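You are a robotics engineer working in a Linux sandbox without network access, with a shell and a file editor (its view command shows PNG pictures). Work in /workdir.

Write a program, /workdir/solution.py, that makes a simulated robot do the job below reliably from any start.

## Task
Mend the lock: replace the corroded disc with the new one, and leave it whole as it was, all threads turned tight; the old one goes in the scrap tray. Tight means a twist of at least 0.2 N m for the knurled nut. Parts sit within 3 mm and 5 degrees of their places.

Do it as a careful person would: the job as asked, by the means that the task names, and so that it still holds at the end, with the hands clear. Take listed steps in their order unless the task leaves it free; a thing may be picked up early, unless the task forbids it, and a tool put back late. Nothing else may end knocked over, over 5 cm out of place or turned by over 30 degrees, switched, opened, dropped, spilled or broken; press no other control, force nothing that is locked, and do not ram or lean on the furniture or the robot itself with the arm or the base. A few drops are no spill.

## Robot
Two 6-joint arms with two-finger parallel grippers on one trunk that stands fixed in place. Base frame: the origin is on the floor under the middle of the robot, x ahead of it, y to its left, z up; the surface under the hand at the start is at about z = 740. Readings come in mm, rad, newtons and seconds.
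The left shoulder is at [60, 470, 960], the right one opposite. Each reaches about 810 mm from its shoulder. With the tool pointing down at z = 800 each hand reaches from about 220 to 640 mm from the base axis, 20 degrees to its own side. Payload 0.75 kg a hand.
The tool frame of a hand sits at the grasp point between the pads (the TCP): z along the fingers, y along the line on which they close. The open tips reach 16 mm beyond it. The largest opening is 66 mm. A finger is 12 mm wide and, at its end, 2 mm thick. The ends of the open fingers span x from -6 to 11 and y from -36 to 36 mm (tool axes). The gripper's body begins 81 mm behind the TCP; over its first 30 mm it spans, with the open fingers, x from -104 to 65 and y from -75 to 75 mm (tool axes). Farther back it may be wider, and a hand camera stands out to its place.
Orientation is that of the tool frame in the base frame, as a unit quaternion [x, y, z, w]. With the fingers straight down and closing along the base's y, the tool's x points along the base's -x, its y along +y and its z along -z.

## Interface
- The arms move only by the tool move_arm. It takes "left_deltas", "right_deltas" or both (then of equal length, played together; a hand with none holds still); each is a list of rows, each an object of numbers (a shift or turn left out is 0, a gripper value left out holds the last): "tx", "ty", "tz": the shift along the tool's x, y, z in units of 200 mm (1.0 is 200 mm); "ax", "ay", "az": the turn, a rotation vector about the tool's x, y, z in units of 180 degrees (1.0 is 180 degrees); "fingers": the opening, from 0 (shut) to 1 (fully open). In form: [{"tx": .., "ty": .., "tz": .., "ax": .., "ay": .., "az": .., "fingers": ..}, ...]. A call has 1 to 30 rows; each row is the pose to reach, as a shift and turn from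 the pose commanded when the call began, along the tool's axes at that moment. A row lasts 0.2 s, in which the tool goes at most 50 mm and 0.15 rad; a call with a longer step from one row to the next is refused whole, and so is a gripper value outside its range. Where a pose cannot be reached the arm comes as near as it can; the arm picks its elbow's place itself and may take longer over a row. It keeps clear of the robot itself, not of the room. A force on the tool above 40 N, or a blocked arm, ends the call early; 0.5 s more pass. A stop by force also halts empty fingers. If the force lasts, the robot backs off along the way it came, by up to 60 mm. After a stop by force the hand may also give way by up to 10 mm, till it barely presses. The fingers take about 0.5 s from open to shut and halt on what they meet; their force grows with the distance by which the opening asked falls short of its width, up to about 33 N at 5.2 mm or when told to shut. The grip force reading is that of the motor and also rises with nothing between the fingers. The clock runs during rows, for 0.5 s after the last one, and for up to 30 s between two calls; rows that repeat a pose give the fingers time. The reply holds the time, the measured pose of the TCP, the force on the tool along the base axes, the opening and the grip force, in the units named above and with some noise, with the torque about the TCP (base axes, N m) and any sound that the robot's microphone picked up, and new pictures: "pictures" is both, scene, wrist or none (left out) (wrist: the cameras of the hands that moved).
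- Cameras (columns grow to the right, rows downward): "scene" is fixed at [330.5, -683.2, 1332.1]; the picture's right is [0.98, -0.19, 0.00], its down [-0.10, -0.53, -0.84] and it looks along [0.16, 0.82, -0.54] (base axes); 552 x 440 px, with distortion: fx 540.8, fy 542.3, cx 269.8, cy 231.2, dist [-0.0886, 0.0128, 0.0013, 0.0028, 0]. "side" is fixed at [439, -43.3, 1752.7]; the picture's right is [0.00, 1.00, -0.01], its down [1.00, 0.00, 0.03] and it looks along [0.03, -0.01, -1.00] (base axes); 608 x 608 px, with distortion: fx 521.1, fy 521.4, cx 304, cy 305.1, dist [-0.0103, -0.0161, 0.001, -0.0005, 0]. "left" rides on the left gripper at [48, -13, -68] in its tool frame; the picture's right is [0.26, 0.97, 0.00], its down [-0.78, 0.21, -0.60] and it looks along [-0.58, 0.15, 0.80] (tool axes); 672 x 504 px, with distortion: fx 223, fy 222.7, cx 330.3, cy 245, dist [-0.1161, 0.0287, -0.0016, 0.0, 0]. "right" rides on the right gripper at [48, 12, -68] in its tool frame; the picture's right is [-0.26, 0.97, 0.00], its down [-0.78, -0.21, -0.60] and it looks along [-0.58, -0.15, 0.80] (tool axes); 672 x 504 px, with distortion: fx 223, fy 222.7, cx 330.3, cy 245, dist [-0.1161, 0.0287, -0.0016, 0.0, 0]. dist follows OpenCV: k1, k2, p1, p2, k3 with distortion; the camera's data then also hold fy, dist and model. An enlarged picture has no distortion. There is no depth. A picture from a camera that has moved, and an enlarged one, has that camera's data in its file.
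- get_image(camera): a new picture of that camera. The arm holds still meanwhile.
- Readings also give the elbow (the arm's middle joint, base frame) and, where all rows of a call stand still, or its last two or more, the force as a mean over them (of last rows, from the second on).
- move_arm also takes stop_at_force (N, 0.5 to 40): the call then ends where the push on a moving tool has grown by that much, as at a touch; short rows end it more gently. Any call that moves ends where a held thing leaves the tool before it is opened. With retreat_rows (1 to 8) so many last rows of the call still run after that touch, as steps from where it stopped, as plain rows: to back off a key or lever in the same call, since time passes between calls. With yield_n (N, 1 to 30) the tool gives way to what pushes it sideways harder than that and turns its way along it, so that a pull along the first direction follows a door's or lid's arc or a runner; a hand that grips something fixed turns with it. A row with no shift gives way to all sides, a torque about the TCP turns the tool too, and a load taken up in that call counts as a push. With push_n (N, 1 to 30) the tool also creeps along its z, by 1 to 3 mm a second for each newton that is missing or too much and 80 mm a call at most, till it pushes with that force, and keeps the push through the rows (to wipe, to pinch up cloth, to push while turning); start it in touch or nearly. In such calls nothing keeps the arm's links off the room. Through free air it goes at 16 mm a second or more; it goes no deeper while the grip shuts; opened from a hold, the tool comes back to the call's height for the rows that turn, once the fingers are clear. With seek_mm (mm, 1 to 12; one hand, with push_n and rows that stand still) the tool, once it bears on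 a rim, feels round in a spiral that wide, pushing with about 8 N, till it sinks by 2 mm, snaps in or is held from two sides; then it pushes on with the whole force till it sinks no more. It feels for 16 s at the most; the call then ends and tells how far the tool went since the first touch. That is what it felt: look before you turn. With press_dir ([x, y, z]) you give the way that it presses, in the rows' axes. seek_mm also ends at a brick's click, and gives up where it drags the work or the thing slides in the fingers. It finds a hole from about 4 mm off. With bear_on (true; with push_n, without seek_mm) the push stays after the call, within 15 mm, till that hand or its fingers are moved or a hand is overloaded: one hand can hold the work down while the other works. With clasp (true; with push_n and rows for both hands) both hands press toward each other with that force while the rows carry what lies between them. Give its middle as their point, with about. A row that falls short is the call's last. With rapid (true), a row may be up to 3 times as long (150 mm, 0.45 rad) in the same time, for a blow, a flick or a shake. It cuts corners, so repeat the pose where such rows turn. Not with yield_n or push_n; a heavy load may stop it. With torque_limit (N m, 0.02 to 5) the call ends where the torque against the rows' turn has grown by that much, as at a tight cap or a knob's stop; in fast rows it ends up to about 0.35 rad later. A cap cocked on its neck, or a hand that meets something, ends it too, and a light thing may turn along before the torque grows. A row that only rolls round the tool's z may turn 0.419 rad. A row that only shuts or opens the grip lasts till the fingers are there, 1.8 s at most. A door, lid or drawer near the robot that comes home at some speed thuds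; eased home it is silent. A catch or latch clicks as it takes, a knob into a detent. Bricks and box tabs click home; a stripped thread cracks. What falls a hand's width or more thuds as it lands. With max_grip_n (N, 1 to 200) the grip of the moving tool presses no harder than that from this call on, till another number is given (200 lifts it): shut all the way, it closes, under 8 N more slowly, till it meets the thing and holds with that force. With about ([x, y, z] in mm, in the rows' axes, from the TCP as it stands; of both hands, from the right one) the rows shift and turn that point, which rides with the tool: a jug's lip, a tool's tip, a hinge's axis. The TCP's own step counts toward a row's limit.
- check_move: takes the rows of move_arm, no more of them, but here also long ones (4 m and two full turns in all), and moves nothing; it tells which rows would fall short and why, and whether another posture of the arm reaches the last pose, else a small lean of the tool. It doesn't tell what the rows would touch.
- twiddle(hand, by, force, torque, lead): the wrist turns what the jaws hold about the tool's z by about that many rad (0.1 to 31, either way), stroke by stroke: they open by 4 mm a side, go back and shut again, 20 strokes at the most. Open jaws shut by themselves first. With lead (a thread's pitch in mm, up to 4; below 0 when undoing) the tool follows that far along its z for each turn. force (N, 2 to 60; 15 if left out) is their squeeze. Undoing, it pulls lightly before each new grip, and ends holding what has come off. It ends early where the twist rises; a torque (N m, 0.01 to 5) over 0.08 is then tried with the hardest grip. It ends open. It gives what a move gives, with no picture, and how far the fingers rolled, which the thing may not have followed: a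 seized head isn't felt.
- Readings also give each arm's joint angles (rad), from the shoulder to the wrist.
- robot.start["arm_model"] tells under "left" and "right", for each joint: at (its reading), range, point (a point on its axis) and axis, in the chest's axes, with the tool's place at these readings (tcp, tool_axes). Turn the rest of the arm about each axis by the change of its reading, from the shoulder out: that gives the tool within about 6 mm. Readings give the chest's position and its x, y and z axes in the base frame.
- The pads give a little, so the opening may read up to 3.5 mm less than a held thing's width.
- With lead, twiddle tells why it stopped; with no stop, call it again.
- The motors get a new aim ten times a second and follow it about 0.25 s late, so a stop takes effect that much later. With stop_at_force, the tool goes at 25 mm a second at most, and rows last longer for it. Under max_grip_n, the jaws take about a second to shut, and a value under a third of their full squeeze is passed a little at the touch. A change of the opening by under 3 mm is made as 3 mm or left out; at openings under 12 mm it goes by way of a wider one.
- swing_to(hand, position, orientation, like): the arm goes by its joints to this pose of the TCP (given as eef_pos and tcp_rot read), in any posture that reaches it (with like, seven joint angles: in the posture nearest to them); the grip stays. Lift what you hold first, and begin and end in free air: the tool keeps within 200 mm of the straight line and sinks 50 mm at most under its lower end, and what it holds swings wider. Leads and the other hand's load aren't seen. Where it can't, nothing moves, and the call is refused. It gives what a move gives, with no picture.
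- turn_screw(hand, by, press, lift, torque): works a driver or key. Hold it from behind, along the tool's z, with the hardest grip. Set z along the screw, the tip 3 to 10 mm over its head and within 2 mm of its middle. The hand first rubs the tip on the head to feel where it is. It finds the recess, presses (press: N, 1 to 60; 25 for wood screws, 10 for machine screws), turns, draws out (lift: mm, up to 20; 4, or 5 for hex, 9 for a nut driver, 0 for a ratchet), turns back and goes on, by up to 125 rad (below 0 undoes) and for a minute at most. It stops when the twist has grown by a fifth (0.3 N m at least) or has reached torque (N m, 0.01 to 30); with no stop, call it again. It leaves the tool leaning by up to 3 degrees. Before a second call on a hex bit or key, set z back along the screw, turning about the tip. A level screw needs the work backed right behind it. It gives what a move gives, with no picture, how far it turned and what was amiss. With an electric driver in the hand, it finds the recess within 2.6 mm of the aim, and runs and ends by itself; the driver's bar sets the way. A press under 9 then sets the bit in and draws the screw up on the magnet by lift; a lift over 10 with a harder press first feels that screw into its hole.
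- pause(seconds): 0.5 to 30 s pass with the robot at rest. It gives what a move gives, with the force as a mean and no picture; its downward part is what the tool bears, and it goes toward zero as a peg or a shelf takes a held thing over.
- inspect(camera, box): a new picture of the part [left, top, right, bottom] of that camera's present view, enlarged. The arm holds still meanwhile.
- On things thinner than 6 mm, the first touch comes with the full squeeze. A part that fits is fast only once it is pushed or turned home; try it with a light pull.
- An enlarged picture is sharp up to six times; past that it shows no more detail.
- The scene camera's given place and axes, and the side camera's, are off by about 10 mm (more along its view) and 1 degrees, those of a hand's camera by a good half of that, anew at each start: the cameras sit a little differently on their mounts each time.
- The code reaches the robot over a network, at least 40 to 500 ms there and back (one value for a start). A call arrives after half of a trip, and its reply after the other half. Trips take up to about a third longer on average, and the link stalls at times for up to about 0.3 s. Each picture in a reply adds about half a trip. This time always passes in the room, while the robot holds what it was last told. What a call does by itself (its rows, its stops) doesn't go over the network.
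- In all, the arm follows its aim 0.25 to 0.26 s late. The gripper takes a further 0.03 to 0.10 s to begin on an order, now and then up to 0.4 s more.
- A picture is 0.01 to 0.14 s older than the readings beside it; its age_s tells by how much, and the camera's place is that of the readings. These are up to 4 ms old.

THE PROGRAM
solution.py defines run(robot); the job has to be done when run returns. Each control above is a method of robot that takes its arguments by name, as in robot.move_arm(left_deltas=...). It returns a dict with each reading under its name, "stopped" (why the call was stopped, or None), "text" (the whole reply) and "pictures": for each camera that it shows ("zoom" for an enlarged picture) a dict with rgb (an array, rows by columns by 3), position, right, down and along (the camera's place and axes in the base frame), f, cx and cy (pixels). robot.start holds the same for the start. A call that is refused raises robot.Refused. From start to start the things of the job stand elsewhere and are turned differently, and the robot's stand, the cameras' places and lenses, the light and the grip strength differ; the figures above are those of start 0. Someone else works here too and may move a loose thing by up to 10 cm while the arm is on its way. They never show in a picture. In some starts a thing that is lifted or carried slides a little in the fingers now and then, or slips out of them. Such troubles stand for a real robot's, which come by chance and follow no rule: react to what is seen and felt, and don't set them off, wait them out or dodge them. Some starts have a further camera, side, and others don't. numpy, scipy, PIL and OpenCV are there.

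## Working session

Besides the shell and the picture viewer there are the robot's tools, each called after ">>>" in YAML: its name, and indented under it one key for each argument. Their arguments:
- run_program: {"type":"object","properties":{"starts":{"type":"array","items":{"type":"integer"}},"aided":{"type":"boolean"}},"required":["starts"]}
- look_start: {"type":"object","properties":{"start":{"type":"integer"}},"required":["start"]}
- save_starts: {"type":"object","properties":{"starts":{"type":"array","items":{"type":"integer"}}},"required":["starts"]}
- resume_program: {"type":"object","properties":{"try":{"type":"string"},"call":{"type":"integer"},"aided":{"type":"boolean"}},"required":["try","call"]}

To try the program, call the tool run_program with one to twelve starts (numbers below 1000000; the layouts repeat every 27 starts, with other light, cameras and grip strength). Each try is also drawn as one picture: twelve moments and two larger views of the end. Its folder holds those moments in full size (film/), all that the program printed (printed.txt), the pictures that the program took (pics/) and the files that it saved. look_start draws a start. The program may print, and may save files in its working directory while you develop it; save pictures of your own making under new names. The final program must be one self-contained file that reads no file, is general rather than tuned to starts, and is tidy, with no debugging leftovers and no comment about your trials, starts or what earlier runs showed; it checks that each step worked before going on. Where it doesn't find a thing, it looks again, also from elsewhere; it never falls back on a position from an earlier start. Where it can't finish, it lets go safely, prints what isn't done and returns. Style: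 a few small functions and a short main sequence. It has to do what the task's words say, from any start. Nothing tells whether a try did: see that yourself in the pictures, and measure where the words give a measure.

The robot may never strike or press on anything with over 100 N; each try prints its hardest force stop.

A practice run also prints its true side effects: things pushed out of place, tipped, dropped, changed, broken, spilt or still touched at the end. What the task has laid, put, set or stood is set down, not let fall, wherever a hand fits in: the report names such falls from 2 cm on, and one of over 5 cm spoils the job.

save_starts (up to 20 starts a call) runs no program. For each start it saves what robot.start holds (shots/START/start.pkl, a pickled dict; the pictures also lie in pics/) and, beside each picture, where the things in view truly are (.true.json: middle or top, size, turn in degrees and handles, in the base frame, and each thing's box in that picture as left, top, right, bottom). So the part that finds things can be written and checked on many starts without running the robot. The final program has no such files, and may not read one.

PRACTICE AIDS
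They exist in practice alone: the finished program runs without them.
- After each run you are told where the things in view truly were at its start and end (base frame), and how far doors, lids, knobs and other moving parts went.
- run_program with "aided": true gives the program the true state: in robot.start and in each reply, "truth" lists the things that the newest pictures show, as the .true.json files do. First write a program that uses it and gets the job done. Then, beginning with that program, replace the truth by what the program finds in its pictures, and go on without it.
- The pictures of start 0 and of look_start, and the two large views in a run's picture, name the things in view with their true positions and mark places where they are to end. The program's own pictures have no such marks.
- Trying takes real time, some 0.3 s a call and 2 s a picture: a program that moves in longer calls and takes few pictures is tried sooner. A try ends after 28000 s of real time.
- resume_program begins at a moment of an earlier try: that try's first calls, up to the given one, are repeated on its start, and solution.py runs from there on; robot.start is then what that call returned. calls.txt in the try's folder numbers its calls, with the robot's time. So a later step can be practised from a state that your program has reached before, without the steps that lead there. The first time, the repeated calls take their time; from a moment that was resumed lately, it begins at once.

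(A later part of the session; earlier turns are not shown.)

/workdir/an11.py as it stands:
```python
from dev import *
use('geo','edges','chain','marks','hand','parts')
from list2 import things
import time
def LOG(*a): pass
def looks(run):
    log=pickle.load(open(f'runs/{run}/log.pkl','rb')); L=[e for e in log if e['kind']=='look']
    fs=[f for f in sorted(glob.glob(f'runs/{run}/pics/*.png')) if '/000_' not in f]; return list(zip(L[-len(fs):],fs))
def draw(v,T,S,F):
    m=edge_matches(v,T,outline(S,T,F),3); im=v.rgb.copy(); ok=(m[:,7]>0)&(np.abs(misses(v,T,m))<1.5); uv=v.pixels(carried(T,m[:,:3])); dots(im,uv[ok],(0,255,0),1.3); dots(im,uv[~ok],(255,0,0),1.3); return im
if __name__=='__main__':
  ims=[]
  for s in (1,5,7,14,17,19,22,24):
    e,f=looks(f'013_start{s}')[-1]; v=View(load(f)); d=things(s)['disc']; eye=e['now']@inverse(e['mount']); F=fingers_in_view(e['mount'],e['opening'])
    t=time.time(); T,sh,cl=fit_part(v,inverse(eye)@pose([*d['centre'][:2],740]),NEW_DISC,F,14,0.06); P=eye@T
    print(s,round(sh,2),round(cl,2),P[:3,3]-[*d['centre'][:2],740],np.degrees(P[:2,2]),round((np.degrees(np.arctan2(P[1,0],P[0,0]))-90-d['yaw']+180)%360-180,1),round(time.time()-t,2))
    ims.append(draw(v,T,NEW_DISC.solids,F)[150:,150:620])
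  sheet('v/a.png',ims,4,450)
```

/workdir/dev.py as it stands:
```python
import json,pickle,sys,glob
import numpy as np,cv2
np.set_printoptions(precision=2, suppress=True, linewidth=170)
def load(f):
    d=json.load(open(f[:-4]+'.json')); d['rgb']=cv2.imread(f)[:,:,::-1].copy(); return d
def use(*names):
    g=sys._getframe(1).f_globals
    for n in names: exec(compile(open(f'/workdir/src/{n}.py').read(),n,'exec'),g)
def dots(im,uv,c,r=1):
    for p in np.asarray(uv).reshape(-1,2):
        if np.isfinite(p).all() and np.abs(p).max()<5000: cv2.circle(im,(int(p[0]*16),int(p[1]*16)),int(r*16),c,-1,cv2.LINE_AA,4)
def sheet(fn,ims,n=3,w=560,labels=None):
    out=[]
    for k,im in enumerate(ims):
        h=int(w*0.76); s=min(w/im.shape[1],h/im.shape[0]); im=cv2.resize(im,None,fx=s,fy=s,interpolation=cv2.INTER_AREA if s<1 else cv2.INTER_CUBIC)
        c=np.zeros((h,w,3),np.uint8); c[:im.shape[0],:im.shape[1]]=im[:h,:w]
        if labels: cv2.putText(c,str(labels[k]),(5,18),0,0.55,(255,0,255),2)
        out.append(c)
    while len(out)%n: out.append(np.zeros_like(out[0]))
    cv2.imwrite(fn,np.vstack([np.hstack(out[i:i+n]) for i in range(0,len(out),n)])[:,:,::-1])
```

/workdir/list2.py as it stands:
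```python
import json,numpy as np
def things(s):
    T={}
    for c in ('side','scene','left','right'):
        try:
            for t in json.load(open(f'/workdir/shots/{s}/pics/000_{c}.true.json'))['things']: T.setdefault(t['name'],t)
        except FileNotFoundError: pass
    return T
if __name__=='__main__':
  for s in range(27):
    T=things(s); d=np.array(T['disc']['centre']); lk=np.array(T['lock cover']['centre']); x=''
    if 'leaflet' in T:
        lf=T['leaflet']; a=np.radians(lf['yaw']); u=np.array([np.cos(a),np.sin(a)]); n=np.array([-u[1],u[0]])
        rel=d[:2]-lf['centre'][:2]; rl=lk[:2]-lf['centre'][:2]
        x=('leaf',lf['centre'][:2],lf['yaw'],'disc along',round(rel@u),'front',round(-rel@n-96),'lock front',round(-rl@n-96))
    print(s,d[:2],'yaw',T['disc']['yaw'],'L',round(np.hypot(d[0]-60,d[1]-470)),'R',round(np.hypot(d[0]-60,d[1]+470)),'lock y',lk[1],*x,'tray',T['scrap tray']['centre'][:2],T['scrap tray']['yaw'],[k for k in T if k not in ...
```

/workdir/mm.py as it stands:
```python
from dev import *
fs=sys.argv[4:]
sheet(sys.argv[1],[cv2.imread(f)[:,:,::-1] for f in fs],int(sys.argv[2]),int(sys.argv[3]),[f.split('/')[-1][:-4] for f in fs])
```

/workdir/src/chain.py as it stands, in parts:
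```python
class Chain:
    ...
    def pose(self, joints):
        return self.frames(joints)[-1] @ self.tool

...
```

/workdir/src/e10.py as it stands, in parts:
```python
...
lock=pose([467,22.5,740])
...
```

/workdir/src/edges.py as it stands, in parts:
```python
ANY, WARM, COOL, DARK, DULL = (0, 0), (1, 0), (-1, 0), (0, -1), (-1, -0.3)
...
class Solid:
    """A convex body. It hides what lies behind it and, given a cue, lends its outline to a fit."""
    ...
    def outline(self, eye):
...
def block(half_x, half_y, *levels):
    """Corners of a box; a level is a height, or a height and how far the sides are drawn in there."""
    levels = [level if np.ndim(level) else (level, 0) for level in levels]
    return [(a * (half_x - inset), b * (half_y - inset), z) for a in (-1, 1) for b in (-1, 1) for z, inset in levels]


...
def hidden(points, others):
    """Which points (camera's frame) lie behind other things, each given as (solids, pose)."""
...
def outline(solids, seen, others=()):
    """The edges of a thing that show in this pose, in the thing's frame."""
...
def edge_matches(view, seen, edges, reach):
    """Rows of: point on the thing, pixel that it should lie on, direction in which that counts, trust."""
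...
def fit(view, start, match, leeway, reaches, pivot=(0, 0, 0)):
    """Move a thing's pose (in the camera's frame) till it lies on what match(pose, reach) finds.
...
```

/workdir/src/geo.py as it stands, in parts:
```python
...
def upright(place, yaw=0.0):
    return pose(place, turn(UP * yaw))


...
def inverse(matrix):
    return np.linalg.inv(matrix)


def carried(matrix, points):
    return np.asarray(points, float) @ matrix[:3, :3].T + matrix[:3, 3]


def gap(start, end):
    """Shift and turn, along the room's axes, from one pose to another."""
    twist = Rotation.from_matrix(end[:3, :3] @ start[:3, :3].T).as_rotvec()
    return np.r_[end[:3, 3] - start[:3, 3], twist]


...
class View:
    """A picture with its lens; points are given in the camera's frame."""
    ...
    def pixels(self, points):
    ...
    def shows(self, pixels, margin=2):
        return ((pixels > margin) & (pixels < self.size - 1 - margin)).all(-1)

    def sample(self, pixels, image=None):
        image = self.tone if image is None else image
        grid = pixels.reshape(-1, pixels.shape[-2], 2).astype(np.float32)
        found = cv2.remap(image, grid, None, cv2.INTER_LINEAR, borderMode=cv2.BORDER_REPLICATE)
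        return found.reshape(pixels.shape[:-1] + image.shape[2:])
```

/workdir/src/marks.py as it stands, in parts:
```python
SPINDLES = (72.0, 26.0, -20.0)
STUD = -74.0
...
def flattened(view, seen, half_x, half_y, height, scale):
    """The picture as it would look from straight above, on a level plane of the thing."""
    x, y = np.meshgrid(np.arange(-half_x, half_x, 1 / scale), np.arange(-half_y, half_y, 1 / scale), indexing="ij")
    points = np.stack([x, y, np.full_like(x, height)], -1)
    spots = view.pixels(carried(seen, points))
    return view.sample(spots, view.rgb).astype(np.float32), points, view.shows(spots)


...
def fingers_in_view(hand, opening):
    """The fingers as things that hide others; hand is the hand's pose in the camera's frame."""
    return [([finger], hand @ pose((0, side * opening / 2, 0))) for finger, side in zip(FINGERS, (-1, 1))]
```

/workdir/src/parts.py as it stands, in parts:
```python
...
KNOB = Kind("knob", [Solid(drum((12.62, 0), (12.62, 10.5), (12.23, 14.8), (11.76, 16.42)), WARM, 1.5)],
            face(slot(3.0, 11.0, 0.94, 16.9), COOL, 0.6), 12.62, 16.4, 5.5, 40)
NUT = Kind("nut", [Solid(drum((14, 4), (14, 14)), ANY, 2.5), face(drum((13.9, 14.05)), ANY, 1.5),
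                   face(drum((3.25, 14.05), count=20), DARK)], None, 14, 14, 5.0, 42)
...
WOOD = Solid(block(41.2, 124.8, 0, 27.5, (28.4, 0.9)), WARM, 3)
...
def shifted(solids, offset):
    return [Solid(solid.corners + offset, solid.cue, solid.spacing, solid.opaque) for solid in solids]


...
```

```bash
cd /workdir; cat runs/020_start10[0-3]/dev.txt; ls runs/020_start100 runs/020_start100/pics; python3 mm.py v/a.png 4 480 $(ls runs/020_start100/pics/*.png | grep -v /000_ | tail -8) $(ls runs/020_start104/pics/*.png | grep -v /000_ | tail -8)
```

```text
[2] left True
[4] right True
[7] left [ 329.97  210.34 1033.19] [ 6.69 -2.36 -9.45 -0.42  1.02 -0.51]
[10] left [ 429.14  129.39 1030.7 ] [  1.85  -0.74 -15.17  -1.91  -7.02   3.  ]
[14] right [ 328.88 -210.2  1029.79] [  2.55  -2.02 -21.2    2.87  10.15  -1.62]
[17] right [ 429.7  -129.53 1031.1 ] [  2.37  -1.31 -19.49  -6.67  -0.22   4.15]
[2] left True
[4] right True
[7] left [ 329.48  212.47 1032.09] [  8.95   2.83 -19.62  -2.95   4.84   2.6 ]
[10] left [ 428.87  129.97 1029.6 ] [  5.58   3.48 -26.2   -6.46  -1.87   7.1 ]
[14] right [ 330.73 -211.   1031.09] [  3.11  -6.61 -11.09   0.6    1.67  -3.37]
[17] right [ 429.26 -128.52 1031.6 ] [ -0.56  -3.05 -13.88  -3.73  -5.47   0.8 ]
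[2] left True
[4] right True
[7] left [ 328.61  210.68 1032.28] [  2.34   1.22 -16.93  -0.15   4.28  -5.24]
[10] left [ 431.76  129.62 1031.9 ] [ 4.42 -2.66 -9.65 -4.75 -7.15  6.54]
[14] right [ 329.55 -210.37 1031.5 ] [  5.69  -3.4  -13.79   0.08   3.63  -0.32]
[17] right [ 429.57 -129.15 1030.1 ] [  1.72  -0.45 -21.55  -2.33  -0.38   3.36]
[2] left True
[4] right True
[7] left [ 327.68  210.55 1031.49] [  1.97   2.77 -21.54   1.25   6.86  -6.74]
[10] left [ 430.82  128.79 1029.6 ] [  2.72  -0.92 -21.15  -7.01   3.43   2.39]
[14] right [ 328.82 -210.12 1032.68] [  0.69  -1.39 -12.31   1.37   1.13  -5.42]
[17] right [ 431.76 -129.61 1030.1 ] [  3.34  -3.57 -13.93  -4.49  -2.25   3.88]
runs/020_start100:
calls.txt
d0002_001.jpg
d0004_002.jpg
dev.txt
film
film.png
log.pkl
pics
printed.txt
solution.py

runs/020_start100/pics:
000_left.json
000_left.png
000_right.json
000_right.png
000_scene.json
000_scene.png
000_side.json
000_side.png
002_zoom.json
002_zoom.png
004_zoom.json
004_zoom.png
007_left.json
007_left.png
008_zoom.json
008_zoom.png
010_left.json
010_left.png
011_zoom.json
011_zoom.png
015_right.json
015_right.png
016_zoom.json
016_zoom.png
019_right.json
019_right.png
020_zoom.json
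020_zoom.png
```

View /workdir/v/a.png

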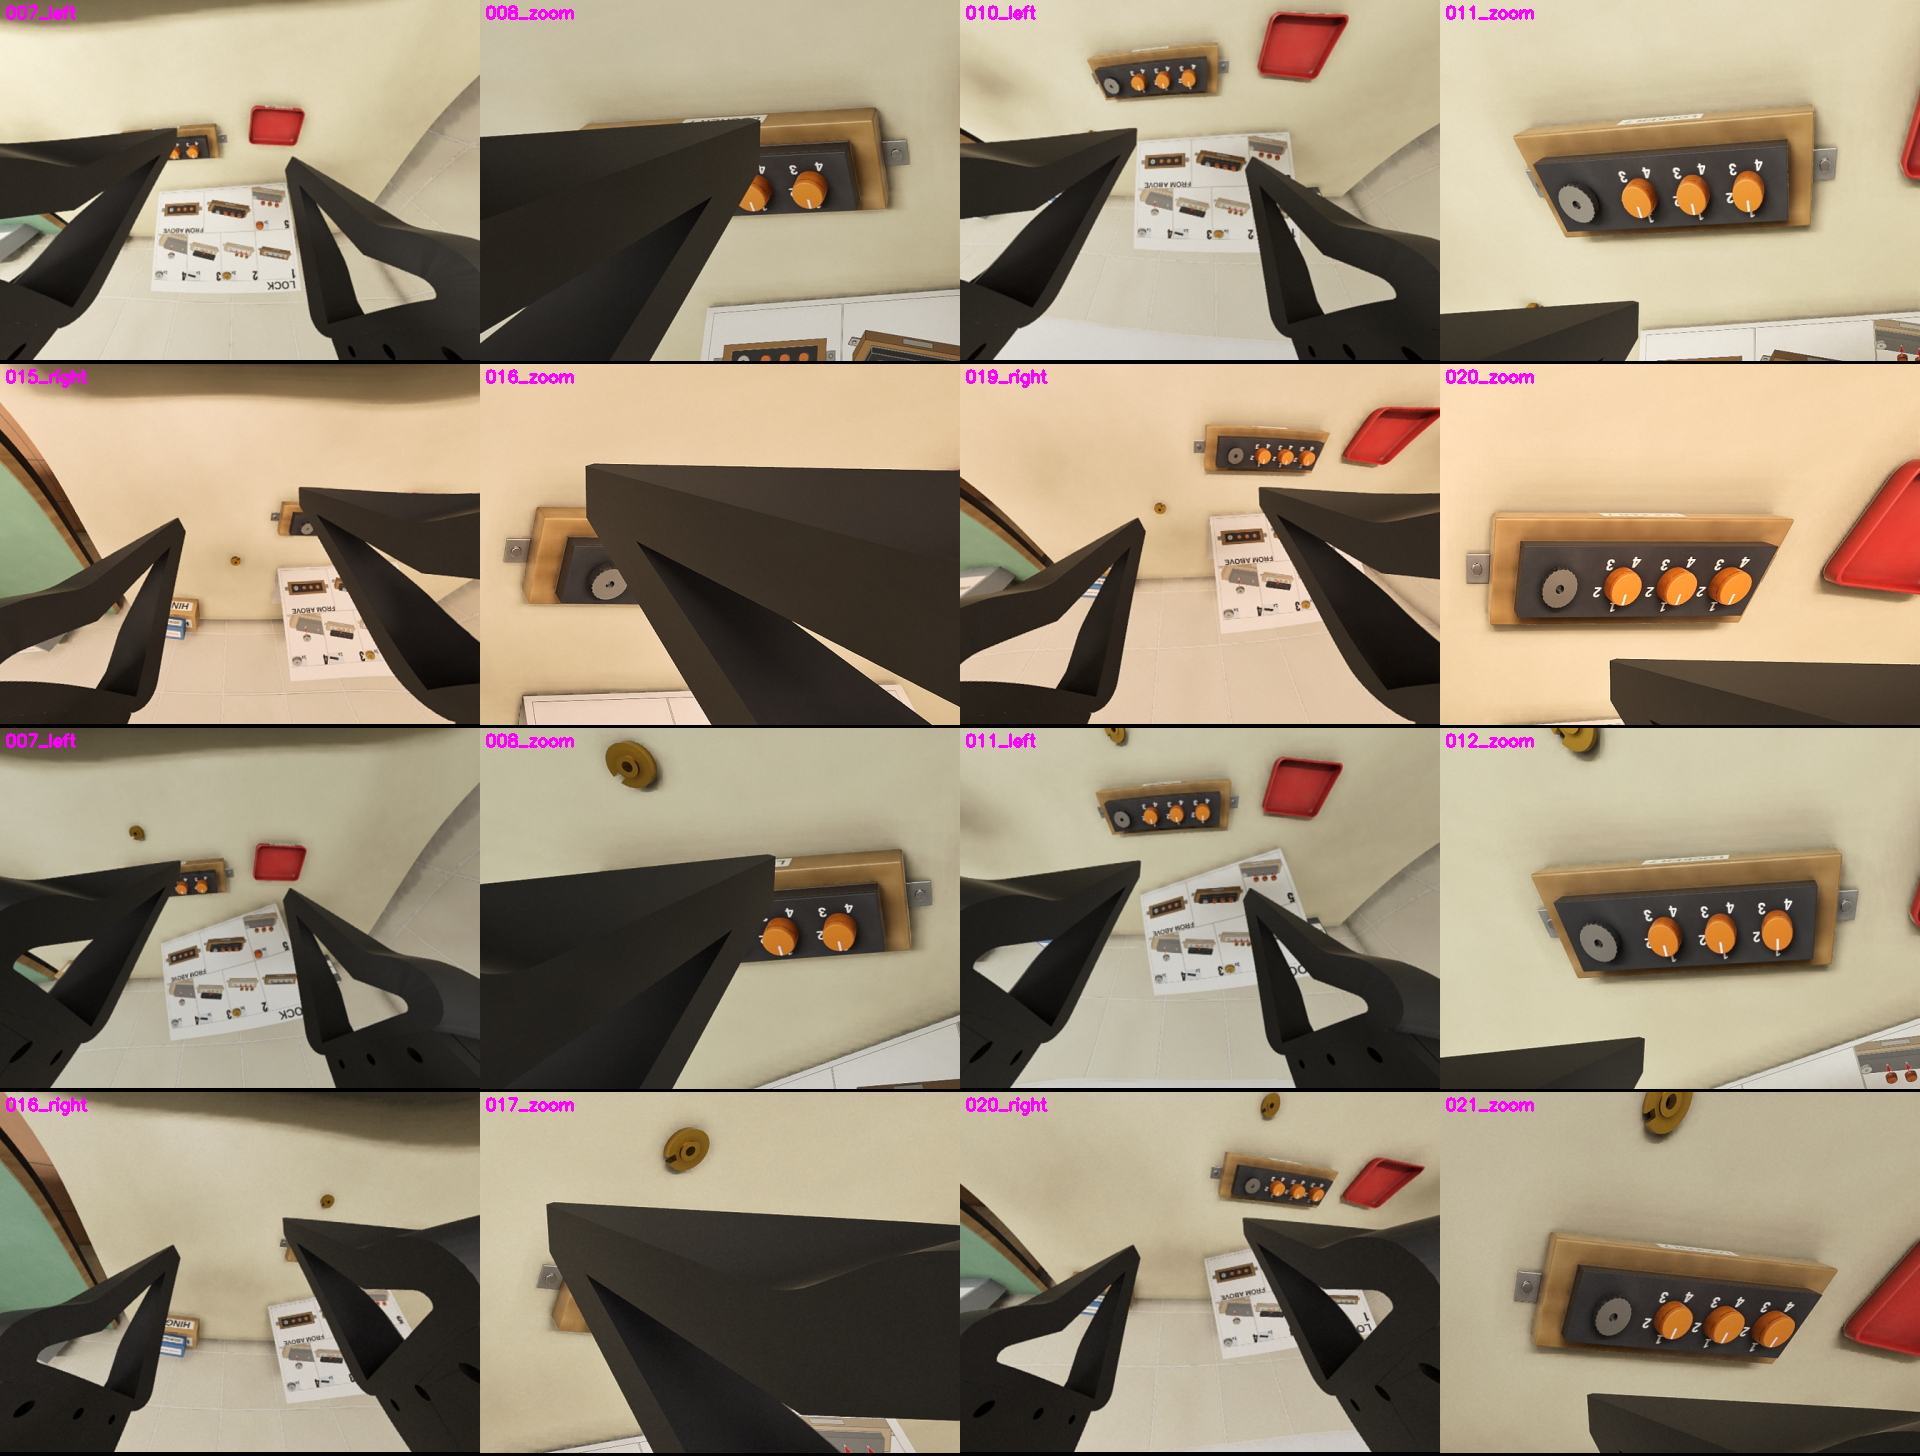

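>>> run_program:
  starts: [112,113,114,115,116,117,118,119,120,121,123,124]
  aided: true

```text
start 112: the program ran to its end; ended at 29 s after 18 calls; force stops 0; side effects: none; picture: runs/021_start112/film.png
truly, at the start (base frame, mm): disc middle [294.0, -137.0, 746.0], turned -87.0 degrees; lock cover middle [467.0, 23.0, 781.0], turned -90.0 degrees; knurled nut middle [467.0, -51.0, 797.0], turned -90.0 degrees; lock knob middle [467.0, 95.0, 799.0], turned -90.0 degrees; lock knob middle [467.0, 49.0, 799.0], turned -90.0 degrees; lock knob middle [467.0, 3.0, 799.0], turned -90.0 degrees; scrap top [474.0, 342.0, 744.0], turned -120.0 degrees; scrap tray middle [474.0, 342.0, 751.0], turned -120.0 degrees
truly, at the end (base frame, mm): disc middle [294.0, -137.0, 746.0], turned -87.0 degrees; lock cover middle [467.0, 23.0, 781.0], turned -90.0 degrees; knurled nut middle [467.0, -51.0, 797.0], turned -90.0 degrees; lock knob middle [467.0, 95.0, 799.0], turned -90.0 degrees; lock knob middle [467.0, 49.0, 799.0], turned -90.0 degrees; lock knob middle [467.0, 3.0, 799.0], turned -90.0 degrees; scrap top [474.0, 342.0, 744.0], turned -120.0 degrees; scrap tray middle [474.0, 342.0, 751.0], turned -120.0 degrees

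start 113: the program ran to its end; ended at 24 s after 18 calls; force stops 0; side effects: none; picture: runs/021_start113/film.png
truly, at the start (base frame, mm): disc middle [553.0, 17.0, 746.0], turned -146.0 degrees; lock cover middle [467.0, 23.0, 781.0], turned -90.0 degrees; knurled nut middle [467.0, -51.0, 797.0], turned -90.0 degrees; lock knob middle [467.0, 95.0, 799.0], turned -90.0 degrees; lock knob middle [467.0, 49.0, 799.0], turned -90.0 degrees; lock knob middle [467.0, 3.0, 799.0], turned -90.0 degrees; scrap top [411.0, 283.0, 744.0], turned -126.0 degrees; scrap tray middle [411.0, 283.0, 751.0], turned -126.0 degrees; leaflet middle [745.0, 18.0, 873.0], turned -107.0 degrees
truly, at the end (base frame, mm): disc middle [553.0, 17.0, 746.0], turned -146.0 degrees; lock cover middle [467.0, 23.0, 781.0], turned -90.0 degrees; knurled nut middle [467.0, -51.0, 797.0], turned -90.0 degrees; lock knob middle [467.0, 95.0, 799.0], turned -90.0 degrees; lock knob middle [467.0, 49.0, 799.0], turned -90.0 degrees; lock knob middle [467.0, 3.0, 799.0], turned -90.0 degrees; scrap top [411.0, 283.0, 744.0], turned -126.0 degrees; scrap tray middle [411.0, 283.0, 751.0], turned -126.0 degrees

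start 114: the program ran to its end; ended at 25 s after 18 calls; force stops 0; side effects: none; picture: runs/021_start114/film.png
truly, at the start (base frame, mm): disc middle [329.0, -19.0, 746.0], turned -92.0 degrees; lock cover middle [467.0, 72.0, 781.0], turned -90.0 degrees; knurled nut middle [467.0, -2.0, 797.0], turned -90.0 degrees; lock knob middle [467.0, 144.0, 799.0], turned -90.0 degrees; lock knob middle [467.0, 98.0, 799.0], turned -90.0 degrees; lock knob middle [467.0, 53.0, 799.0], turned -90.0 degrees; scrap top [413.0, 360.0, 744.0], turned -115.0 degrees; scrap tray middle [413.0, 360.0, 751.0], turned -115.0 degrees
truly, at the end (base frame, mm): disc middle [329.0, -19.0, 746.0], turned -92.0 degrees; lock cover middle [467.0, 72.0, 781.0], turned -90.0 degrees; knurled nut middle [467.0, -2.0, 797.0], turned -90.0 degrees; lock knob middle [467.0, 144.0, 799.0], turned -90.0 degrees; lock knob middle [467.0, 98.0, 799.0], turned -90.0 degrees; lock knob middle [467.0, 53.0, 799.0], turned -90.0 degrees; scrap top [413.0, 360.0, 744.0], turned -115.0 degrees; scrap tray middle [413.0, 360.0, 751.0], turned -115.0 degrees

start 115: the program ran to its end; ended at 28 s after 18 calls; force stops 0; side effects: none; picture: runs/021_start115/film.png
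truly, at the start (base frame, mm): disc middle [458.0, -182.0, 746.0], turned -117.0 degrees; lock cover middle [467.0, 23.0, 781.0], turned -90.0 degrees; knurled nut middle [467.0, -51.0, 797.0], turned -90.0 degrees; lock knob middle [467.0, 95.0, 799.0], turned -90.0 degrees; lock knob middle [467.0, 49.0, 799.0], turned -90.0 degrees; lock knob middle [467.0, 3.0, 799.0], turned -90.0 degrees; scrap top [440.0, 276.0, 744.0], turned -55.0 degrees; scrap tray middle [440.0, 276.0, 751.0], turned -55.0 degrees
truly, at the end (base frame, mm): disc middle [458.0, -182.0, 746.0], turned -117.0 degrees; lock cover middle [467.0, 23.0, 781.0], turned -90.0 degrees; knurled nut middle [467.0, -51.0, 797.0], turned -90.0 degrees; lock knob middle [467.0, 95.0, 799.0], turned -90.0 degrees; lock knob middle [467.0, 49.0, 799.0], turned -90.0 degrees; lock knob middle [467.0, 3.0, 799.0], turned -90.0 degrees; scrap top [440.0, 276.0, 744.0], turned -55.0 degrees; scrap tray middle [440.0, 276.0, 751.0], turned -55.0 degrees

start 116: the program ran to its end; ended at 22 s after 18 calls; force stops 0; side effects: none; picture: runs/021_start116/film.png
truly, at the start (base frame, mm): disc middle [559.0, 113.0, 746.0], turned -176.0 degrees; lock cover middle [467.0, 23.0, 781.0], turned -90.0 degrees; knurled nut middle [467.0, -51.0, 797.0], turned -90.0 degrees; lock knob middle [467.0, 95.0, 799.0], turned -90.0 degrees; lock knob middle [467.0, 49.0, 799.0], turned -90.0 degrees; lock knob middle [467.0, 3.0, 799.0], turned -90.0 degrees; scrap top [385.0, 306.0, 744.0], turned -76.0 degrees; scrap tray middle [385.0, 306.0, 751.0], turned -76.0 degrees; leaflet middle [738.0, 46.0, 873.0], turned -85.0 degrees
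truly, at the end (base frame, mm): disc middle [559.0, 113.0, 746.0], turned -176.0 degrees; lock cover middle [467.0, 23.0, 781.0], turned -90.0 degrees; knurled nut middle [467.0, -51.0, 797.0], turned -90.0 degrees; lock knob middle [467.0, 95.0, 799.0], turned -90.0 degrees; lock knob middle [467.0, 49.0, 799.0], turned -90.0 degrees; lock knob middle [467.0, 3.0, 799.0], turned -90.0 degrees; scrap top [385.0, 306.0, 744.0], turned -76.0 degrees; scrap tray middle [385.0, 306.0, 751.0], turned -76.0 degrees

start 117: the program ran to its end; ended at 21 s after 18 calls; force stops 0; side effects: none; picture: runs/021_start117/film.png
truly, at the start (base frame, mm): disc middle [267.0, -39.0, 746.0], turned 79.0 degrees; lock cover middle [467.0, 23.0, 781.0], turned -90.0 degrees; knurled nut middle [467.0, -51.0, 797.0], turned -90.0 degrees; lock knob middle [467.0, 95.0, 799.0], turned -90.0 degrees; lock knob middle [467.0, 49.0, 799.0], turned -90.0 degrees; lock knob middle [467.0, 3.0, 799.0], turned -90.0 degrees; scrap top [448.0, 292.0, 744.0], turned -89.0 degrees; scrap tray middle [448.0, 292.0, 751.0], turned -89.0 degrees
truly, at the end (base frame, mm): disc middle [267.0, -39.0, 746.0], turned 79.0 degrees; lock cover middle [467.0, 23.0, 781.0], turned -90.0 degrees; knurled nut middle [467.0, -51.0, 797.0], turned -90.0 degrees; lock knob middle [467.0, 95.0, 799.0], turned -90.0 degrees; lock knob middle [467.0, 49.0, 799.0], turned -90.0 degrees; lock knob middle [467.0, 3.0, 799.0], turned -90.0 degrees; scrap top [448.0, 292.0, 744.0], turned -89.0 degrees; scrap tray middle [448.0, 292.0, 751.0], turned -89.0 degrees

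start 118: the program ran to its end; ended at 22 s after 18 calls; force stops 0; side effects: none; picture: runs/021_start118/film.png
truly, at the start (base frame, mm): disc middle [295.0, 94.0, 746.0], turned -15.0 degrees; lock cover middle [467.0, 23.0, 781.0], turned -90.0 degrees; knurled nut middle [467.0, -51.0, 797.0], turned -90.0 degrees; lock knob middle [467.0, 95.0, 799.0], turned -90.0 degrees; lock knob middle [467.0, 49.0, 799.0], turned -90.0 degrees; lock knob middle [467.0, 3.0, 799.0], turned -90.0 degrees; scrap top [429.0, 310.0, 744.0], turned -58.0 degrees; scrap tray middle [429.0, 310.0, 751.0], turned -58.0 degrees
truly, at the end (base frame, mm): disc middle [295.0, 94.0, 746.0], turned -15.0 degrees; lock cover middle [467.0, 23.0, 781.0], turned -90.0 degrees; knurled nut middle [467.0, -51.0, 797.0], turned -90.0 degrees; lock knob middle [467.0, 95.0, 799.0], turned -90.0 degrees; lock knob middle [467.0, 49.0, 799.0], turned -90.0 degrees; lock knob middle [467.0, 3.0, 799.0], turned -90.0 degrees; scrap top [429.0, 310.0, 744.0], turned -58.0 degrees; scrap tray middle [429.0, 310.0, 751.0], turned -58.0 degrees

start 119: the program ran to its end; ended at 21 s after 18 calls; force stops 0; side effects: none; picture: runs/021_start119/film.png
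truly, at the start (base frame, mm): disc middle [421.0, -192.0, 746.0], turned -147.0 degrees; lock cover middle [467.0, 23.0, 781.0], turned -90.0 degrees; knurled nut middle [467.0, -51.0, 797.0], turned -90.0 degrees; lock knob middle [467.0, 95.0, 799.0], turned -90.0 degrees; lock knob middle [467.0, 49.0, 799.0], turned -90.0 degrees; lock knob middle [467.0, 3.0, 799.0], turned -90.0 degrees; scrap top [427.0, 288.0, 744.0], turned -104.0 degrees; scrap tray middle [427.0, 288.0, 751.0], turned -104.0 degrees; leaflet middle [699.0, 139.0, 873.0], turned -106.0 degrees
truly, at the end (base frame, mm): disc middle [421.0, -192.0, 746.0], turned -147.0 degrees; lock cover middle [467.0, 23.0, 781.0], turned -90.0 degrees; knurled nut middle [467.0, -51.0, 797.0], turned -90.0 degrees; lock knob middle [467.0, 95.0, 799.0], turned -90.0 degrees; lock knob middle [467.0, 49.0, 799.0], turned -90.0 degrees; lock knob middle [467.0, 3.0, 799.0], turned -90.0 degrees; scrap top [427.0, 288.0, 744.0], turned -104.0 degrees; scrap tray middle [427.0, 288.0, 751.0], turned -104.0 degrees

start 120: the program ran to its end; ended at 30 s after 18 calls; force stops 0; side effects: none; picture: runs/021_start120/film.png
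truly, at the start (base frame, mm): disc middle [564.0, -82.0, 746.0], turned 159.0 degrees; lock cover middle [467.0, 22.0, 781.0], turned -90.0 degrees; knurled nut middle [467.0, -52.0, 797.0], turned -90.0 degrees; lock knob middle [467.0, 95.0, 799.0], turned -90.0 degrees; lock knob middle [467.0, 49.0, 799.0], turned -90.0 degrees; lock knob middle [467.0, 3.0, 799.0], turned -90.0 degrees; scrap top [374.0, 270.0, 744.0], turned -74.0 degrees; scrap tray middle [374.0, 270.0, 751.0], turned -74.0 degrees
truly, at the end (base frame, mm): disc middle [564.0, -82.0, 746.0], turned 159.0 degrees; lock cover middle [467.0, 22.0, 781.0], turned -90.0 degrees; knurled nut middle [467.0, -52.0, 797.0], turned -90.0 degrees; lock knob middle [467.0, 95.0, 799.0], turned -90.0 degrees; lock knob middle [467.0, 49.0, 799.0], turned -90.0 degrees; lock knob middle [467.0, 3.0, 799.0], turned -90.0 degrees; scrap top [374.0, 270.0, 744.0], turned -74.0 degrees; scrap tray middle [374.0, 270.0, 751.0], turned -74.0 degrees

start 121: the program ran to its end; ended at 22 s after 18 calls; force stops 0; side effects: none; picture: runs/021_start121/film.png
truly, at the start (base frame, mm): disc middle [289.0, -123.0, 746.0], turned 163.0 degrees; lock cover middle [467.0, 22.0, 781.0], turned -90.0 degrees; knurled nut middle [467.0, -52.0, 797.0], turned -90.0 degrees; lock knob middle [467.0, 95.0, 799.0], turned -90.0 degrees; lock knob middle [467.0, 49.0, 799.0], turned -90.0 degrees; lock knob middle [467.0, 3.0, 799.0], turned -90.0 degrees; scrap top [508.0, 335.0, 744.0], turned -91.0 degrees; scrap tray middle [508.0, 335.0, 751.0], turned -91.0 degrees
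truly, at the end (base frame, mm): disc middle [289.0, -123.0, 746.0], turned 163.0 degrees; lock cover middle [467.0, 22.0, 781.0], turned -90.0 degrees; knurled nut middle [467.0, -52.0, 797.0], turned -90.0 degrees; lock knob middle [467.0, 95.0, 799.0], turned -90.0 degrees; lock knob middle [467.0, 49.0, 799.0], turned -90.0 degrees; lock knob middle [467.0, 3.0, 799.0], turned -90.0 degrees; scrap top [508.0, 335.0, 744.0], turned -91.0 degrees; scrap tray middle [508.0, 335.0, 751.0], turned -91.0 degrees

start 123: the program ran to its end; ended at 26 s after 18 calls; force stops 0; side effects: none; picture: runs/021_start123/film.png
truly, at the start (base frame, mm): disc middle [545.0, -141.0, 746.0], turned 14.0 degrees; lock cover middle [467.0, 23.0, 781.0], turned -90.0 degrees; knurled nut middle [467.0, -51.0, 797.0], turned -90.0 degrees; lock knob middle [467.0, 95.0, 799.0], turned -90.0 degrees; lock knob middle [467.0, 49.0, 799.0], turned -90.0 degrees; lock knob middle [467.0, 3.0, 799.0], turned -90.0 degrees; scrap top [440.0, 270.0, 744.0], turned -52.0 degrees; scrap tray middle [440.0, 270.0, 751.0], turned -52.0 degrees; leaflet middle [733.0, -2.0, 873.0], turned -74.0 degrees
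truly, at the end (base frame, mm): disc middle [545.0, -141.0, 746.0], turned 14.0 degrees; lock cover middle [467.0, 23.0, 781.0], turned -90.0 degrees; knurled nut middle [467.0, -51.0, 797.0], turned -90.0 degrees; lock knob middle [467.0, 95.0, 799.0], turned -90.0 degrees; lock knob middle [467.0, 49.0, 799.0], turned -90.0 degrees; lock knob middle [467.0, 3.0, 799.0], turned -90.0 degrees; scrap top [440.0, 270.0, 744.0], turned -52.0 degrees; scrap tray middle [440.0, 270.0, 751.0], turned -52.0 degrees

start 124: the program ran to its end; ended at 23 s after 18 calls; force stops 0; side effects: none; picture: runs/021_start124/film.png
truly, at the start (base frame, mm): disc middle [557.0, 17.0, 746.0], turned -46.0 degrees; lock cover middle [467.0, 22.0, 781.0], turned -90.0 degrees; knurled nut middle [467.0, -52.0, 797.0], turned -90.0 degrees; lock knob middle [467.0, 95.0, 799.0], turned -90.0 degrees; lock knob middle [467.0, 49.0, 799.0], turned -90.0 degrees; lock knob middle [467.0, 3.0, 799.0], turned -90.0 degrees; scrap top [410.0, 278.0, 744.0], turned -85.0 degrees; scrap tray middle [410.0, 278.0, 751.0], turned -85.0 degrees
truly, at the end (base frame, mm): disc middle [557.0, 17.0, 746.0], turned -46.0 degrees; lock cover middle [467.0, 22.0, 781.0], turned -90.0 degrees; knurled nut middle [467.0, -52.0, 797.0], turned -90.0 degrees; lock knob middle [467.0, 95.0, 799.0], turned -90.0 degrees; lock knob middle [467.0, 49.0, 799.0], turned -90.0 degrees; lock knob middle [467.0, 3.0, 799.0], turned -90.0 degrees; scrap top [410.0, 278.0, 744.0], turned -85.0 degrees; scrap tray middle [410.0, 278.0, 751.0], turned -85.0 degrees
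```

```bash
cd /workdir; cat > an18.py <<'E'
from an11 import *
RUNS=sorted(glob.glob('runs/020_start*')+glob.glob('runs/021_start*'))
def shots(r):
    L=looks(r[5:])[-8:]; s=int(r.split('start')[1])%27
    return [(e,View(load(f))) for e,f in L],things(s)
if __name__=='__main__':
  ims=[]
  for r in RUNS:
    L,T=shots(r); row=[]
    for e,v in L[::2]:
        eye=e['now']@inverse(e['mount']); seen=inverse(eye)@pose((450,0,740))
        flat,pts,shown=flattened(v,seen,300,550,0,0.5); q=carried(seen,pts).reshape(-1,3)
        ok=shown&~hidden(q,fingers_in_view(e['mount'],e['opening'])).reshape(shown.shape)&(v.pixels(q)[:,1]<0.7*504).reshape(shown.shape)
        tab=np.median(flat[ok],0); row.append(tab)
        if r[-3:] in('100','104','113'): ims.append(np.clip(flat/tab*170*(0.3+0.7*ok[...,None]),0,255).astype(np.uint8)[::-1,::-1])
    print(r,np.array(row).astype(int).tolist())
  cv2.imwrite('v/a.png',np.vstack([np.hstack(ims[k::4]) for k in range(4)])[:,:,::-1])
E
python3 an18.py
```

```text
runs/020_start100 [[222, 211, 179], [203, 192, 161], [229, 200, 162], [227, 198, 158]]
runs/020_start101 [[247, 229, 188], [228, 209, 170], [225, 211, 175], [206, 193, 158]]
runs/020_start102 [[201, 190, 150], [193, 180, 140], [229, 217, 172], [232, 220, 172]]
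runs/020_start103 [[199, 190, 161], [192, 181, 152], [182, 178, 152], [193, 189, 161]]
runs/020_start104 [[182, 176, 148], [185, 176, 150], [194, 184, 154], [194, 182, 152]]
runs/020_start105 [[198, 193, 152], [192, 185, 145], [186, 171, 132], [187, 171, 131]]
runs/020_start106 [[231, 212, 170], [215, 196, 157], [223, 218, 182], [231, 224, 186]]
runs/020_start107 [[201, 188, 154], [202, 189, 154], [217, 199, 161], [227, 207, 167]]
runs/020_start108 [[193, 176, 139], [187, 166, 130], [226, 218, 180], [221, 212, 174]]
runs/020_start109 [[195, 187, 163], [211, 202, 176], [208, 190, 154], [212, 193, 155]]
runs/020_start110 [[221, 198, 158], [207, 183, 145], [215, 204, 170], [222, 209, 173]]
runs/020_start111 [[198, 187, 150], [190, 179, 142], [221, 207, 176], [222, 207, 175]]
runs/021_start112 [[218, 199, 155], [195, 176, 136], [213, 200, 163], [234, 219, 179]]
runs/021_start113 [[184, 170, 142], [208, 191, 156], [208, 197, 167], [210, 198, 167]]
runs/021_start114 [[205, 191, 153], [199, 185, 149], [182, 175, 147], [190, 182, 153]]
runs/021_start115 [[233, 228, 198], [224, 218, 186], [217, 204, 172], [238, 223, 186]]
runs/021_start116 [[234, 222, 184], [233, 220, 181], [222, 206, 170], [240, 222, 182]]
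runs/021_start117 [[200, 190, 151], [171, 159, 124], [215, 203, 162], [220, 208, 164]]
runs/021_start118 [[192, 183, 152], [187, 176, 145], [239, 221, 177], [216, 200, 159]]
runs/021_start119 [[210, 196, 165], [208, 194, 163], [194, 189, 166], [190, 185, 161]]
runs/021_start120 [[207, 195, 157], [218, 206, 166], [220, 203, 162], [209, 193, 152]]
runs/021_start121 [[183, 172, 136], [202, 189, 149], [227, 222, 184], [208, 203, 169]]
runs/021_start123 [[206, 199, 163], [203, 196, 160], [208, 197, 163], [209, 197, 161]]
runs/021_start124 [[252, 243, 202], [226, 217, 179], [191, 189, 162], [200, 197, 167]]
```

View /workdir/v/a.png

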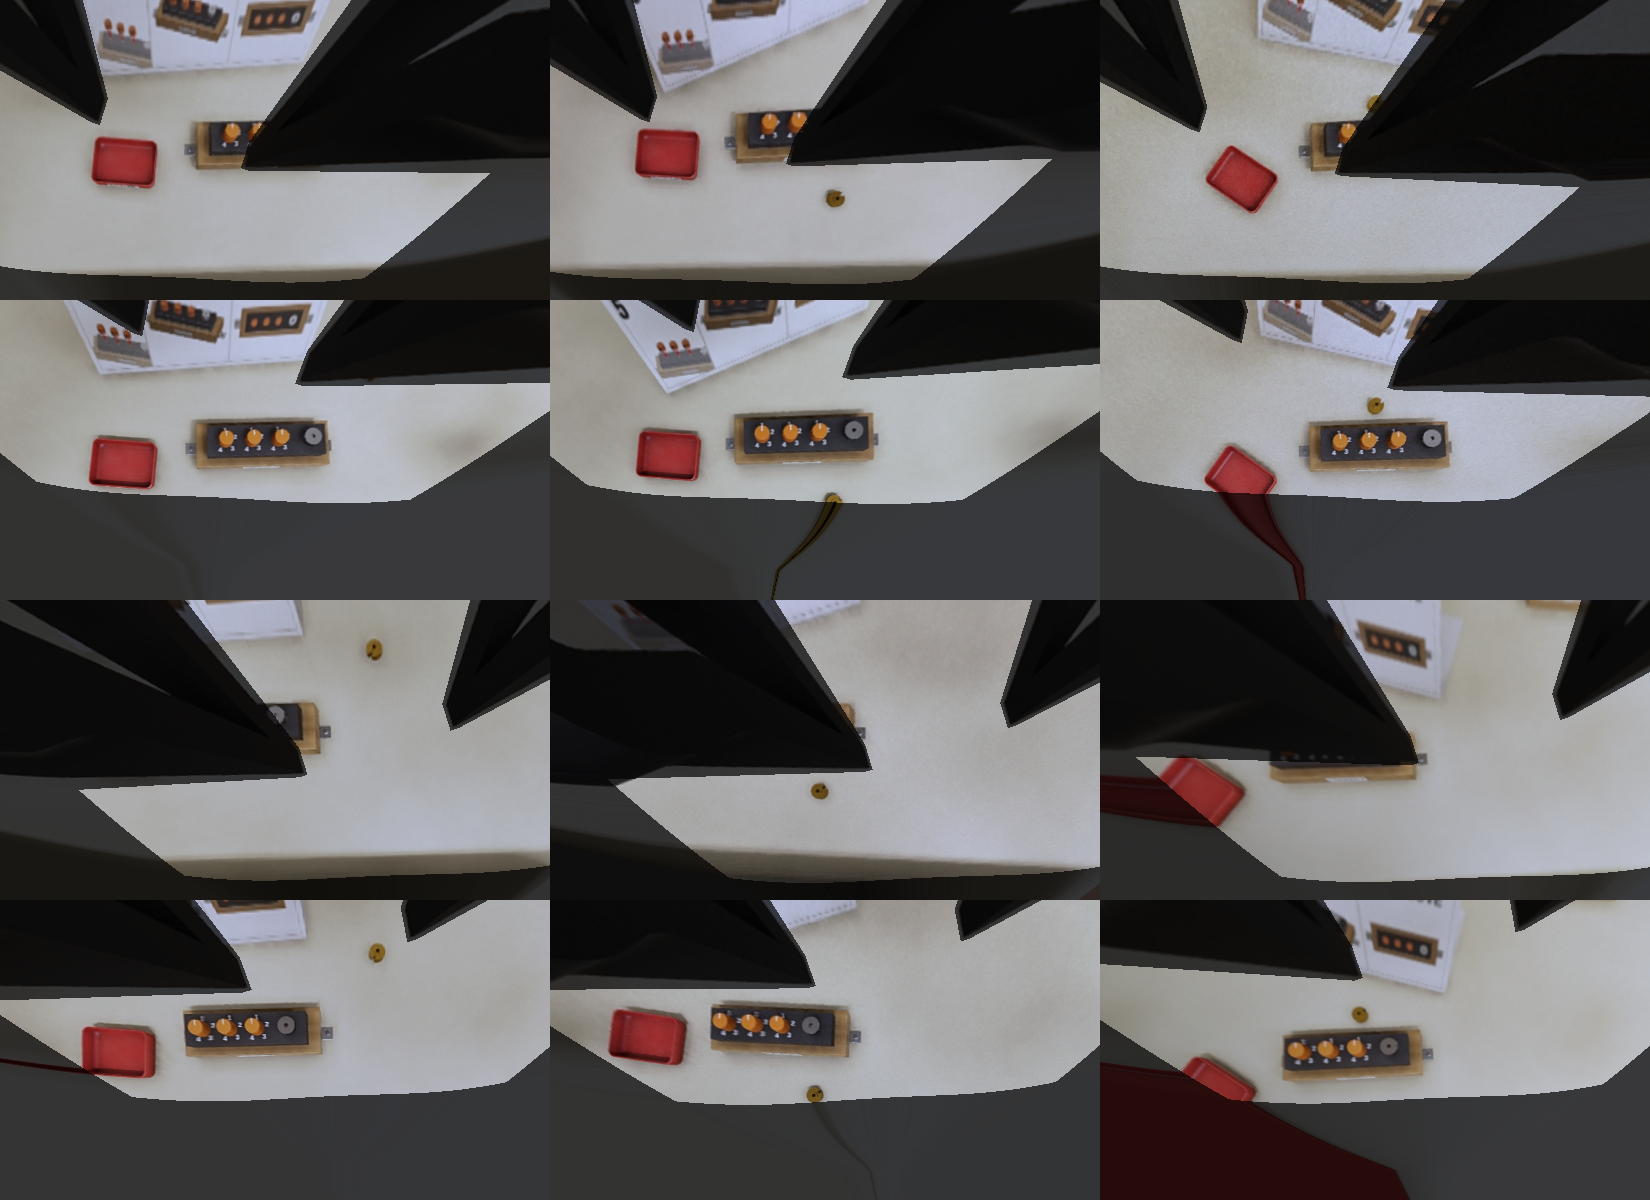

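```bash
cd /workdir; cat > an19.py <<'E'
from an18 import *
def tint(rgb,tab):
    l=np.log((rgb+8.)/(tab+8.)); return np.stack([l[...,0]-l[...,1],l[...,1]-l[...,2],l[...,1]],-1)
lock_s=[WOOD,Solid(block(26.75,104.1,29,49.5),DULL,3)]+[s for y in SPINDLES for s in shifted(KNOB.solids,(0,y,51))]+shifted(NUT.solids,(0,STUD,50))
acc={}
for r in RUNS:
    L,T=shots(r); lock=pose([*T['lock cover']['centre'][:2],740])
    for k in (2,6):
        (e,v),(e2,z)=L[k],L[k+1]; eye=e['now']@inverse(e['mount']); seen=inverse(eye)@pose((450,0,740)); F=fingers_in_view(e['mount'],e['opening'])
        flat,pts,shown=flattened(v,seen,300,550,0,0.5); q=carried(seen,pts).reshape(-1,3)
        ok=shown&~hidden(q,F).reshape(shown.shape); tab=np.median(flat[ok],0)
        flat,pts,shown=flattened(v,seen,300,550,60,0.5); t=tint(flat,tab); m=((t[...,0]>0.25)&(t[...,1]>0.6)&shown).astype(np.uint8)
        n,lab,st,c=cv2.connectedComponentsWithStats(m); c=c[:,::-1]*2+pts[0,0,:2]+[450,0]
        good=[i for i in range(1,n) if 50<st[i,4]<300 and np.linalg.norm(c[i]-lock[:2,3])<130]
        if len(good)!=3: print(r,k,[(c[i].round(),st[i,4]) for i in good])
        good=sorted(good,key=lambda i:c[i,1])[-3:]; d=c[good[-1]]-c[good[0]]; yaw=np.arctan2(-d[0],d[1]); P=upright([*c[good].mean(0),740],yaw)@pose((0,-26,0))
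        S=inverse(eye)@P; S,sh=fit(z,S,lambda T_,r_:edge_matches(z,T_,outline(lock_s,T_,F),r_),[20]*3+[.08]*3,[20,14,10,6,4,3],(0,0,50))
        A=S@inverse(lock); print(r[-3:],k,round(sh,2),'tips',gap(e['now'],inverse(A)@e['mount'])[:3].round(1),np.degrees(gap(e['now'],inverse(A)@e['mount'])[3:]).round(1)) if k==2 or sh<0.7 else 0
        def col(name,p,rad):
            P=np.array([(p[0]+a,p[1]+b,p[2]) for a in np.linspace(-rad,rad,7) for b in np.linspace(-rad,rad,7)]); q=carried(A,P); uv=v.pixels(q)
            if v.shows(uv).all() and not hidden(q,F).any(): acc.setdefault(name,[]).append(np.median(tint(v.sample(uv[None],v.rgb)[0].astype(float),tab),0))
        col('knob',carried(lock,(0,26,66)),8); col('nut',carried(lock,(0,-74,64)),9); col('cover',carried(lock,(0,-48,50)),4); col('wood',carried(lock,(-34,0,28)),2)
        col('disc',[*T['disc']['centre'][:2],749],9); col('tray',[*T['scrap tray']['centre'][:2],744],20)
        if 'leaflet' in T: col('leaf',np.array(T['leaflet']['centre']),10)
for k,a in acc.items(): a=np.array(a); print(k,len(a),np.percentile(a,[0,5,50,95,100],axis=0).T.round(2).tolist())
E
python3 an19.py; ls runs/015_start0/pics | head -8
```

```text
100 2 0.91 tips [-0.8 -5.2  1.5] [-0.6 -2.9 -1.5]
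101 2 0.91 tips [-1.   1.1 -0.4] [-1.4  2.   0.3]
102 2 0.92 tips [ 0.9 -7.8  1.7] [ 1.4 -5.  -2.7]
103 2 0.9 tips [ 0.1 -0.3 -0.9] [ 1.7 -1.9 -1.6]
104 2 0.87 tips [ 4.   4.8 -2.1] [ 3.4 -0.1 -0.9]
105 2 0.92 tips [ 1.6  2.9 -1.8] [ 0.8  0.6 -1. ]
106 2 0.92 tips [ 0.4  6.3 -2.1] [ 0.3  0.8 -1. ]
107 2 0.94 tips [ 0.3 -4.6  2. ] [ 0.  -2.8  1. ]
108 2 0.9 tips [ 2.4 -4.2  1.9] [ 1.3 -2.5 -1. ]
109 2 0.91 tips [-1.7  3.8  0.5] [-2.8  3.5 -3. ]
110 2 0.9 tips [0.6 1.2 0.6] [ 0.3 -1.3 -0.3]
111 2 0.92 tips [-1.4  1.8 -0.7] [-1.4  1.7 -1.3]
112 2 0.92 tips [-4.2 -1.8  2.6] [-4.3  1.8  0.1]
runs/021_start113 2 [(array([451.,  34.]), np.int32(104)), (array([449.,  80.]), np.int32(96)), (array([452., -14.]), np.int32(112)), (array([509.,  20.]), np.int32(80))]
113 2 0.12 tips [ 51.7 -22.4  23.4] [  8.6  -0.6 -41.3]
runs/021_start113 6 [(array([435.,  55.]), np.int32(134)), (array([433., 102.]), np.int32(146)), (array([437.,   7.]), np.int32(117)), (array([494.,   2.]), np.int32(87))]
114 2 0.9 tips [ 1.9  9.9 -0.9] [0.8 3.2 1.7]
115 2 0.92 tips [3.3 4.5 0.1] [1.2 1.6 0. ]
116 2 0.93 tips [ 6.1 -2.   0.6] [ 5.6 -5.  -2.6]
runs/021_start116 6 [(array([449.,  72.]), np.int32(125)), (array([454., -14.]), np.int32(112)), (array([452.,  29.]), np.int32(114)), (array([510.,  57.]), np.int32(72))]
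116 6 0.12 tips [-46.7   2.3  16. ] [-2.  -5.7 -3.9]
117 2 0.93 tips [ 0.7  0.2 -0.3] [ 1.4 -0.8 -3. ]
118 2 0.92 tips [ 2.4 -0.4 -1.6] [ 2.  -1.6 -1.4]
119 2 0.92 tips [1.7 0.7 0.2] [ 1.4 -1.7 -3.1]
runs/021_start120 2 [(array([469.,  24.]), np.int32(100)), (array([470.,  69.]), np.int32(102)), (array([471., 113.]), np.int32(98)), (array([530., -24.]), np.int32(59))]
120 2 0.93 tips [-5.6 -4.5  1.6] [-3.7  0.5  0.2]
runs/021_start120 6 [(array([469.,   9.]), np.int32(120)), (array([469.,  55.]), np.int32(127)), (array([470., 102.]), np.int32(135)), (array([535., -86.]), np.int32(71))]
121 2 0.89 tips [-0.7 -4.7  1.5] [-0.4 -3.3  1.4]
123 2 0.9 tips [ 3.2 -1.8 -0.4] [ 1.7 -2.1  2.7]
runs/021_start124 2 [(array([447.,  24.]), np.int32(96)), (array([455.,  67.]), np.int32(95)), (array([464., 111.]), np.int32(101)), (array([508.,  44.]), np.int32(61))]
124 2 0.11 tips [ 23.  -14.3  30. ] [  2.6  -0.2 -32.9]
runs/021_start124 6 [(array([462.,  84.]), np.int32(119)), (array([466.,  40.]), np.int32(115)), (array([469.,  -3.]), np.int32(109)), (array([533.,  -7.]), np.int32(90))]
knob 48 [[0.08, 0.2, 0.41, 0.45, 0.46], [-0.05, 0.27, 0.78, 0.83, 0.84], [-1.26, -0.89, -0.35, -0.29, -0.28]]
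nut 47 [[-0.02, -0.01, 0.03, 0.07, 0.08], [-0.1, -0.09, -0.05, 0.0, 0.01], [-1.25, -0.64, -0.52, -0.29, 0.06]]
cover 48 [[-0.02, -0.01, 0.02, 0.05, 0.06], [-0.17, -0.15, -0.13, -0.07, -0.02], [-1.34, -1.32, -1.26, -1.15, 0.08]]
wood 48 [[0.03, 0.11, 0.22, 0.24, 0.25], [-0.14, 0.02, 0.28, 0.33, 0.34], [-1.32, -0.99, -0.59, -0.52, -0.46]]
tray 36 [[0.93, 0.97, 1.06, 1.08, 1.09], [-0.08, -0.06, -0.04, -0.01, 0.01], [-1.22, -1.21, -1.14, -1.01, -0.97]]
leaf 21 [[-0.05, -0.04, -0.03, -0.02, -0.01], [-0.16, -0.16, -0.13, -0.1, -0.1], [0.0, 0.04, 0.07, 0.15, 0.15]]
disc 28 [[-0.01, -0.0, 0.26, 0.31, 0.32], [-0.04, -0.01, 0.89, 0.94, 0.95], [-0.89, -0.88, -0.71, 0.04, 0.06]]
331_zoom.json
331_zoom.png
333_zoom.json
333_zoom.png
335_zoom.json
335_zoom.png
337_zoom.json
337_zoom.png
```

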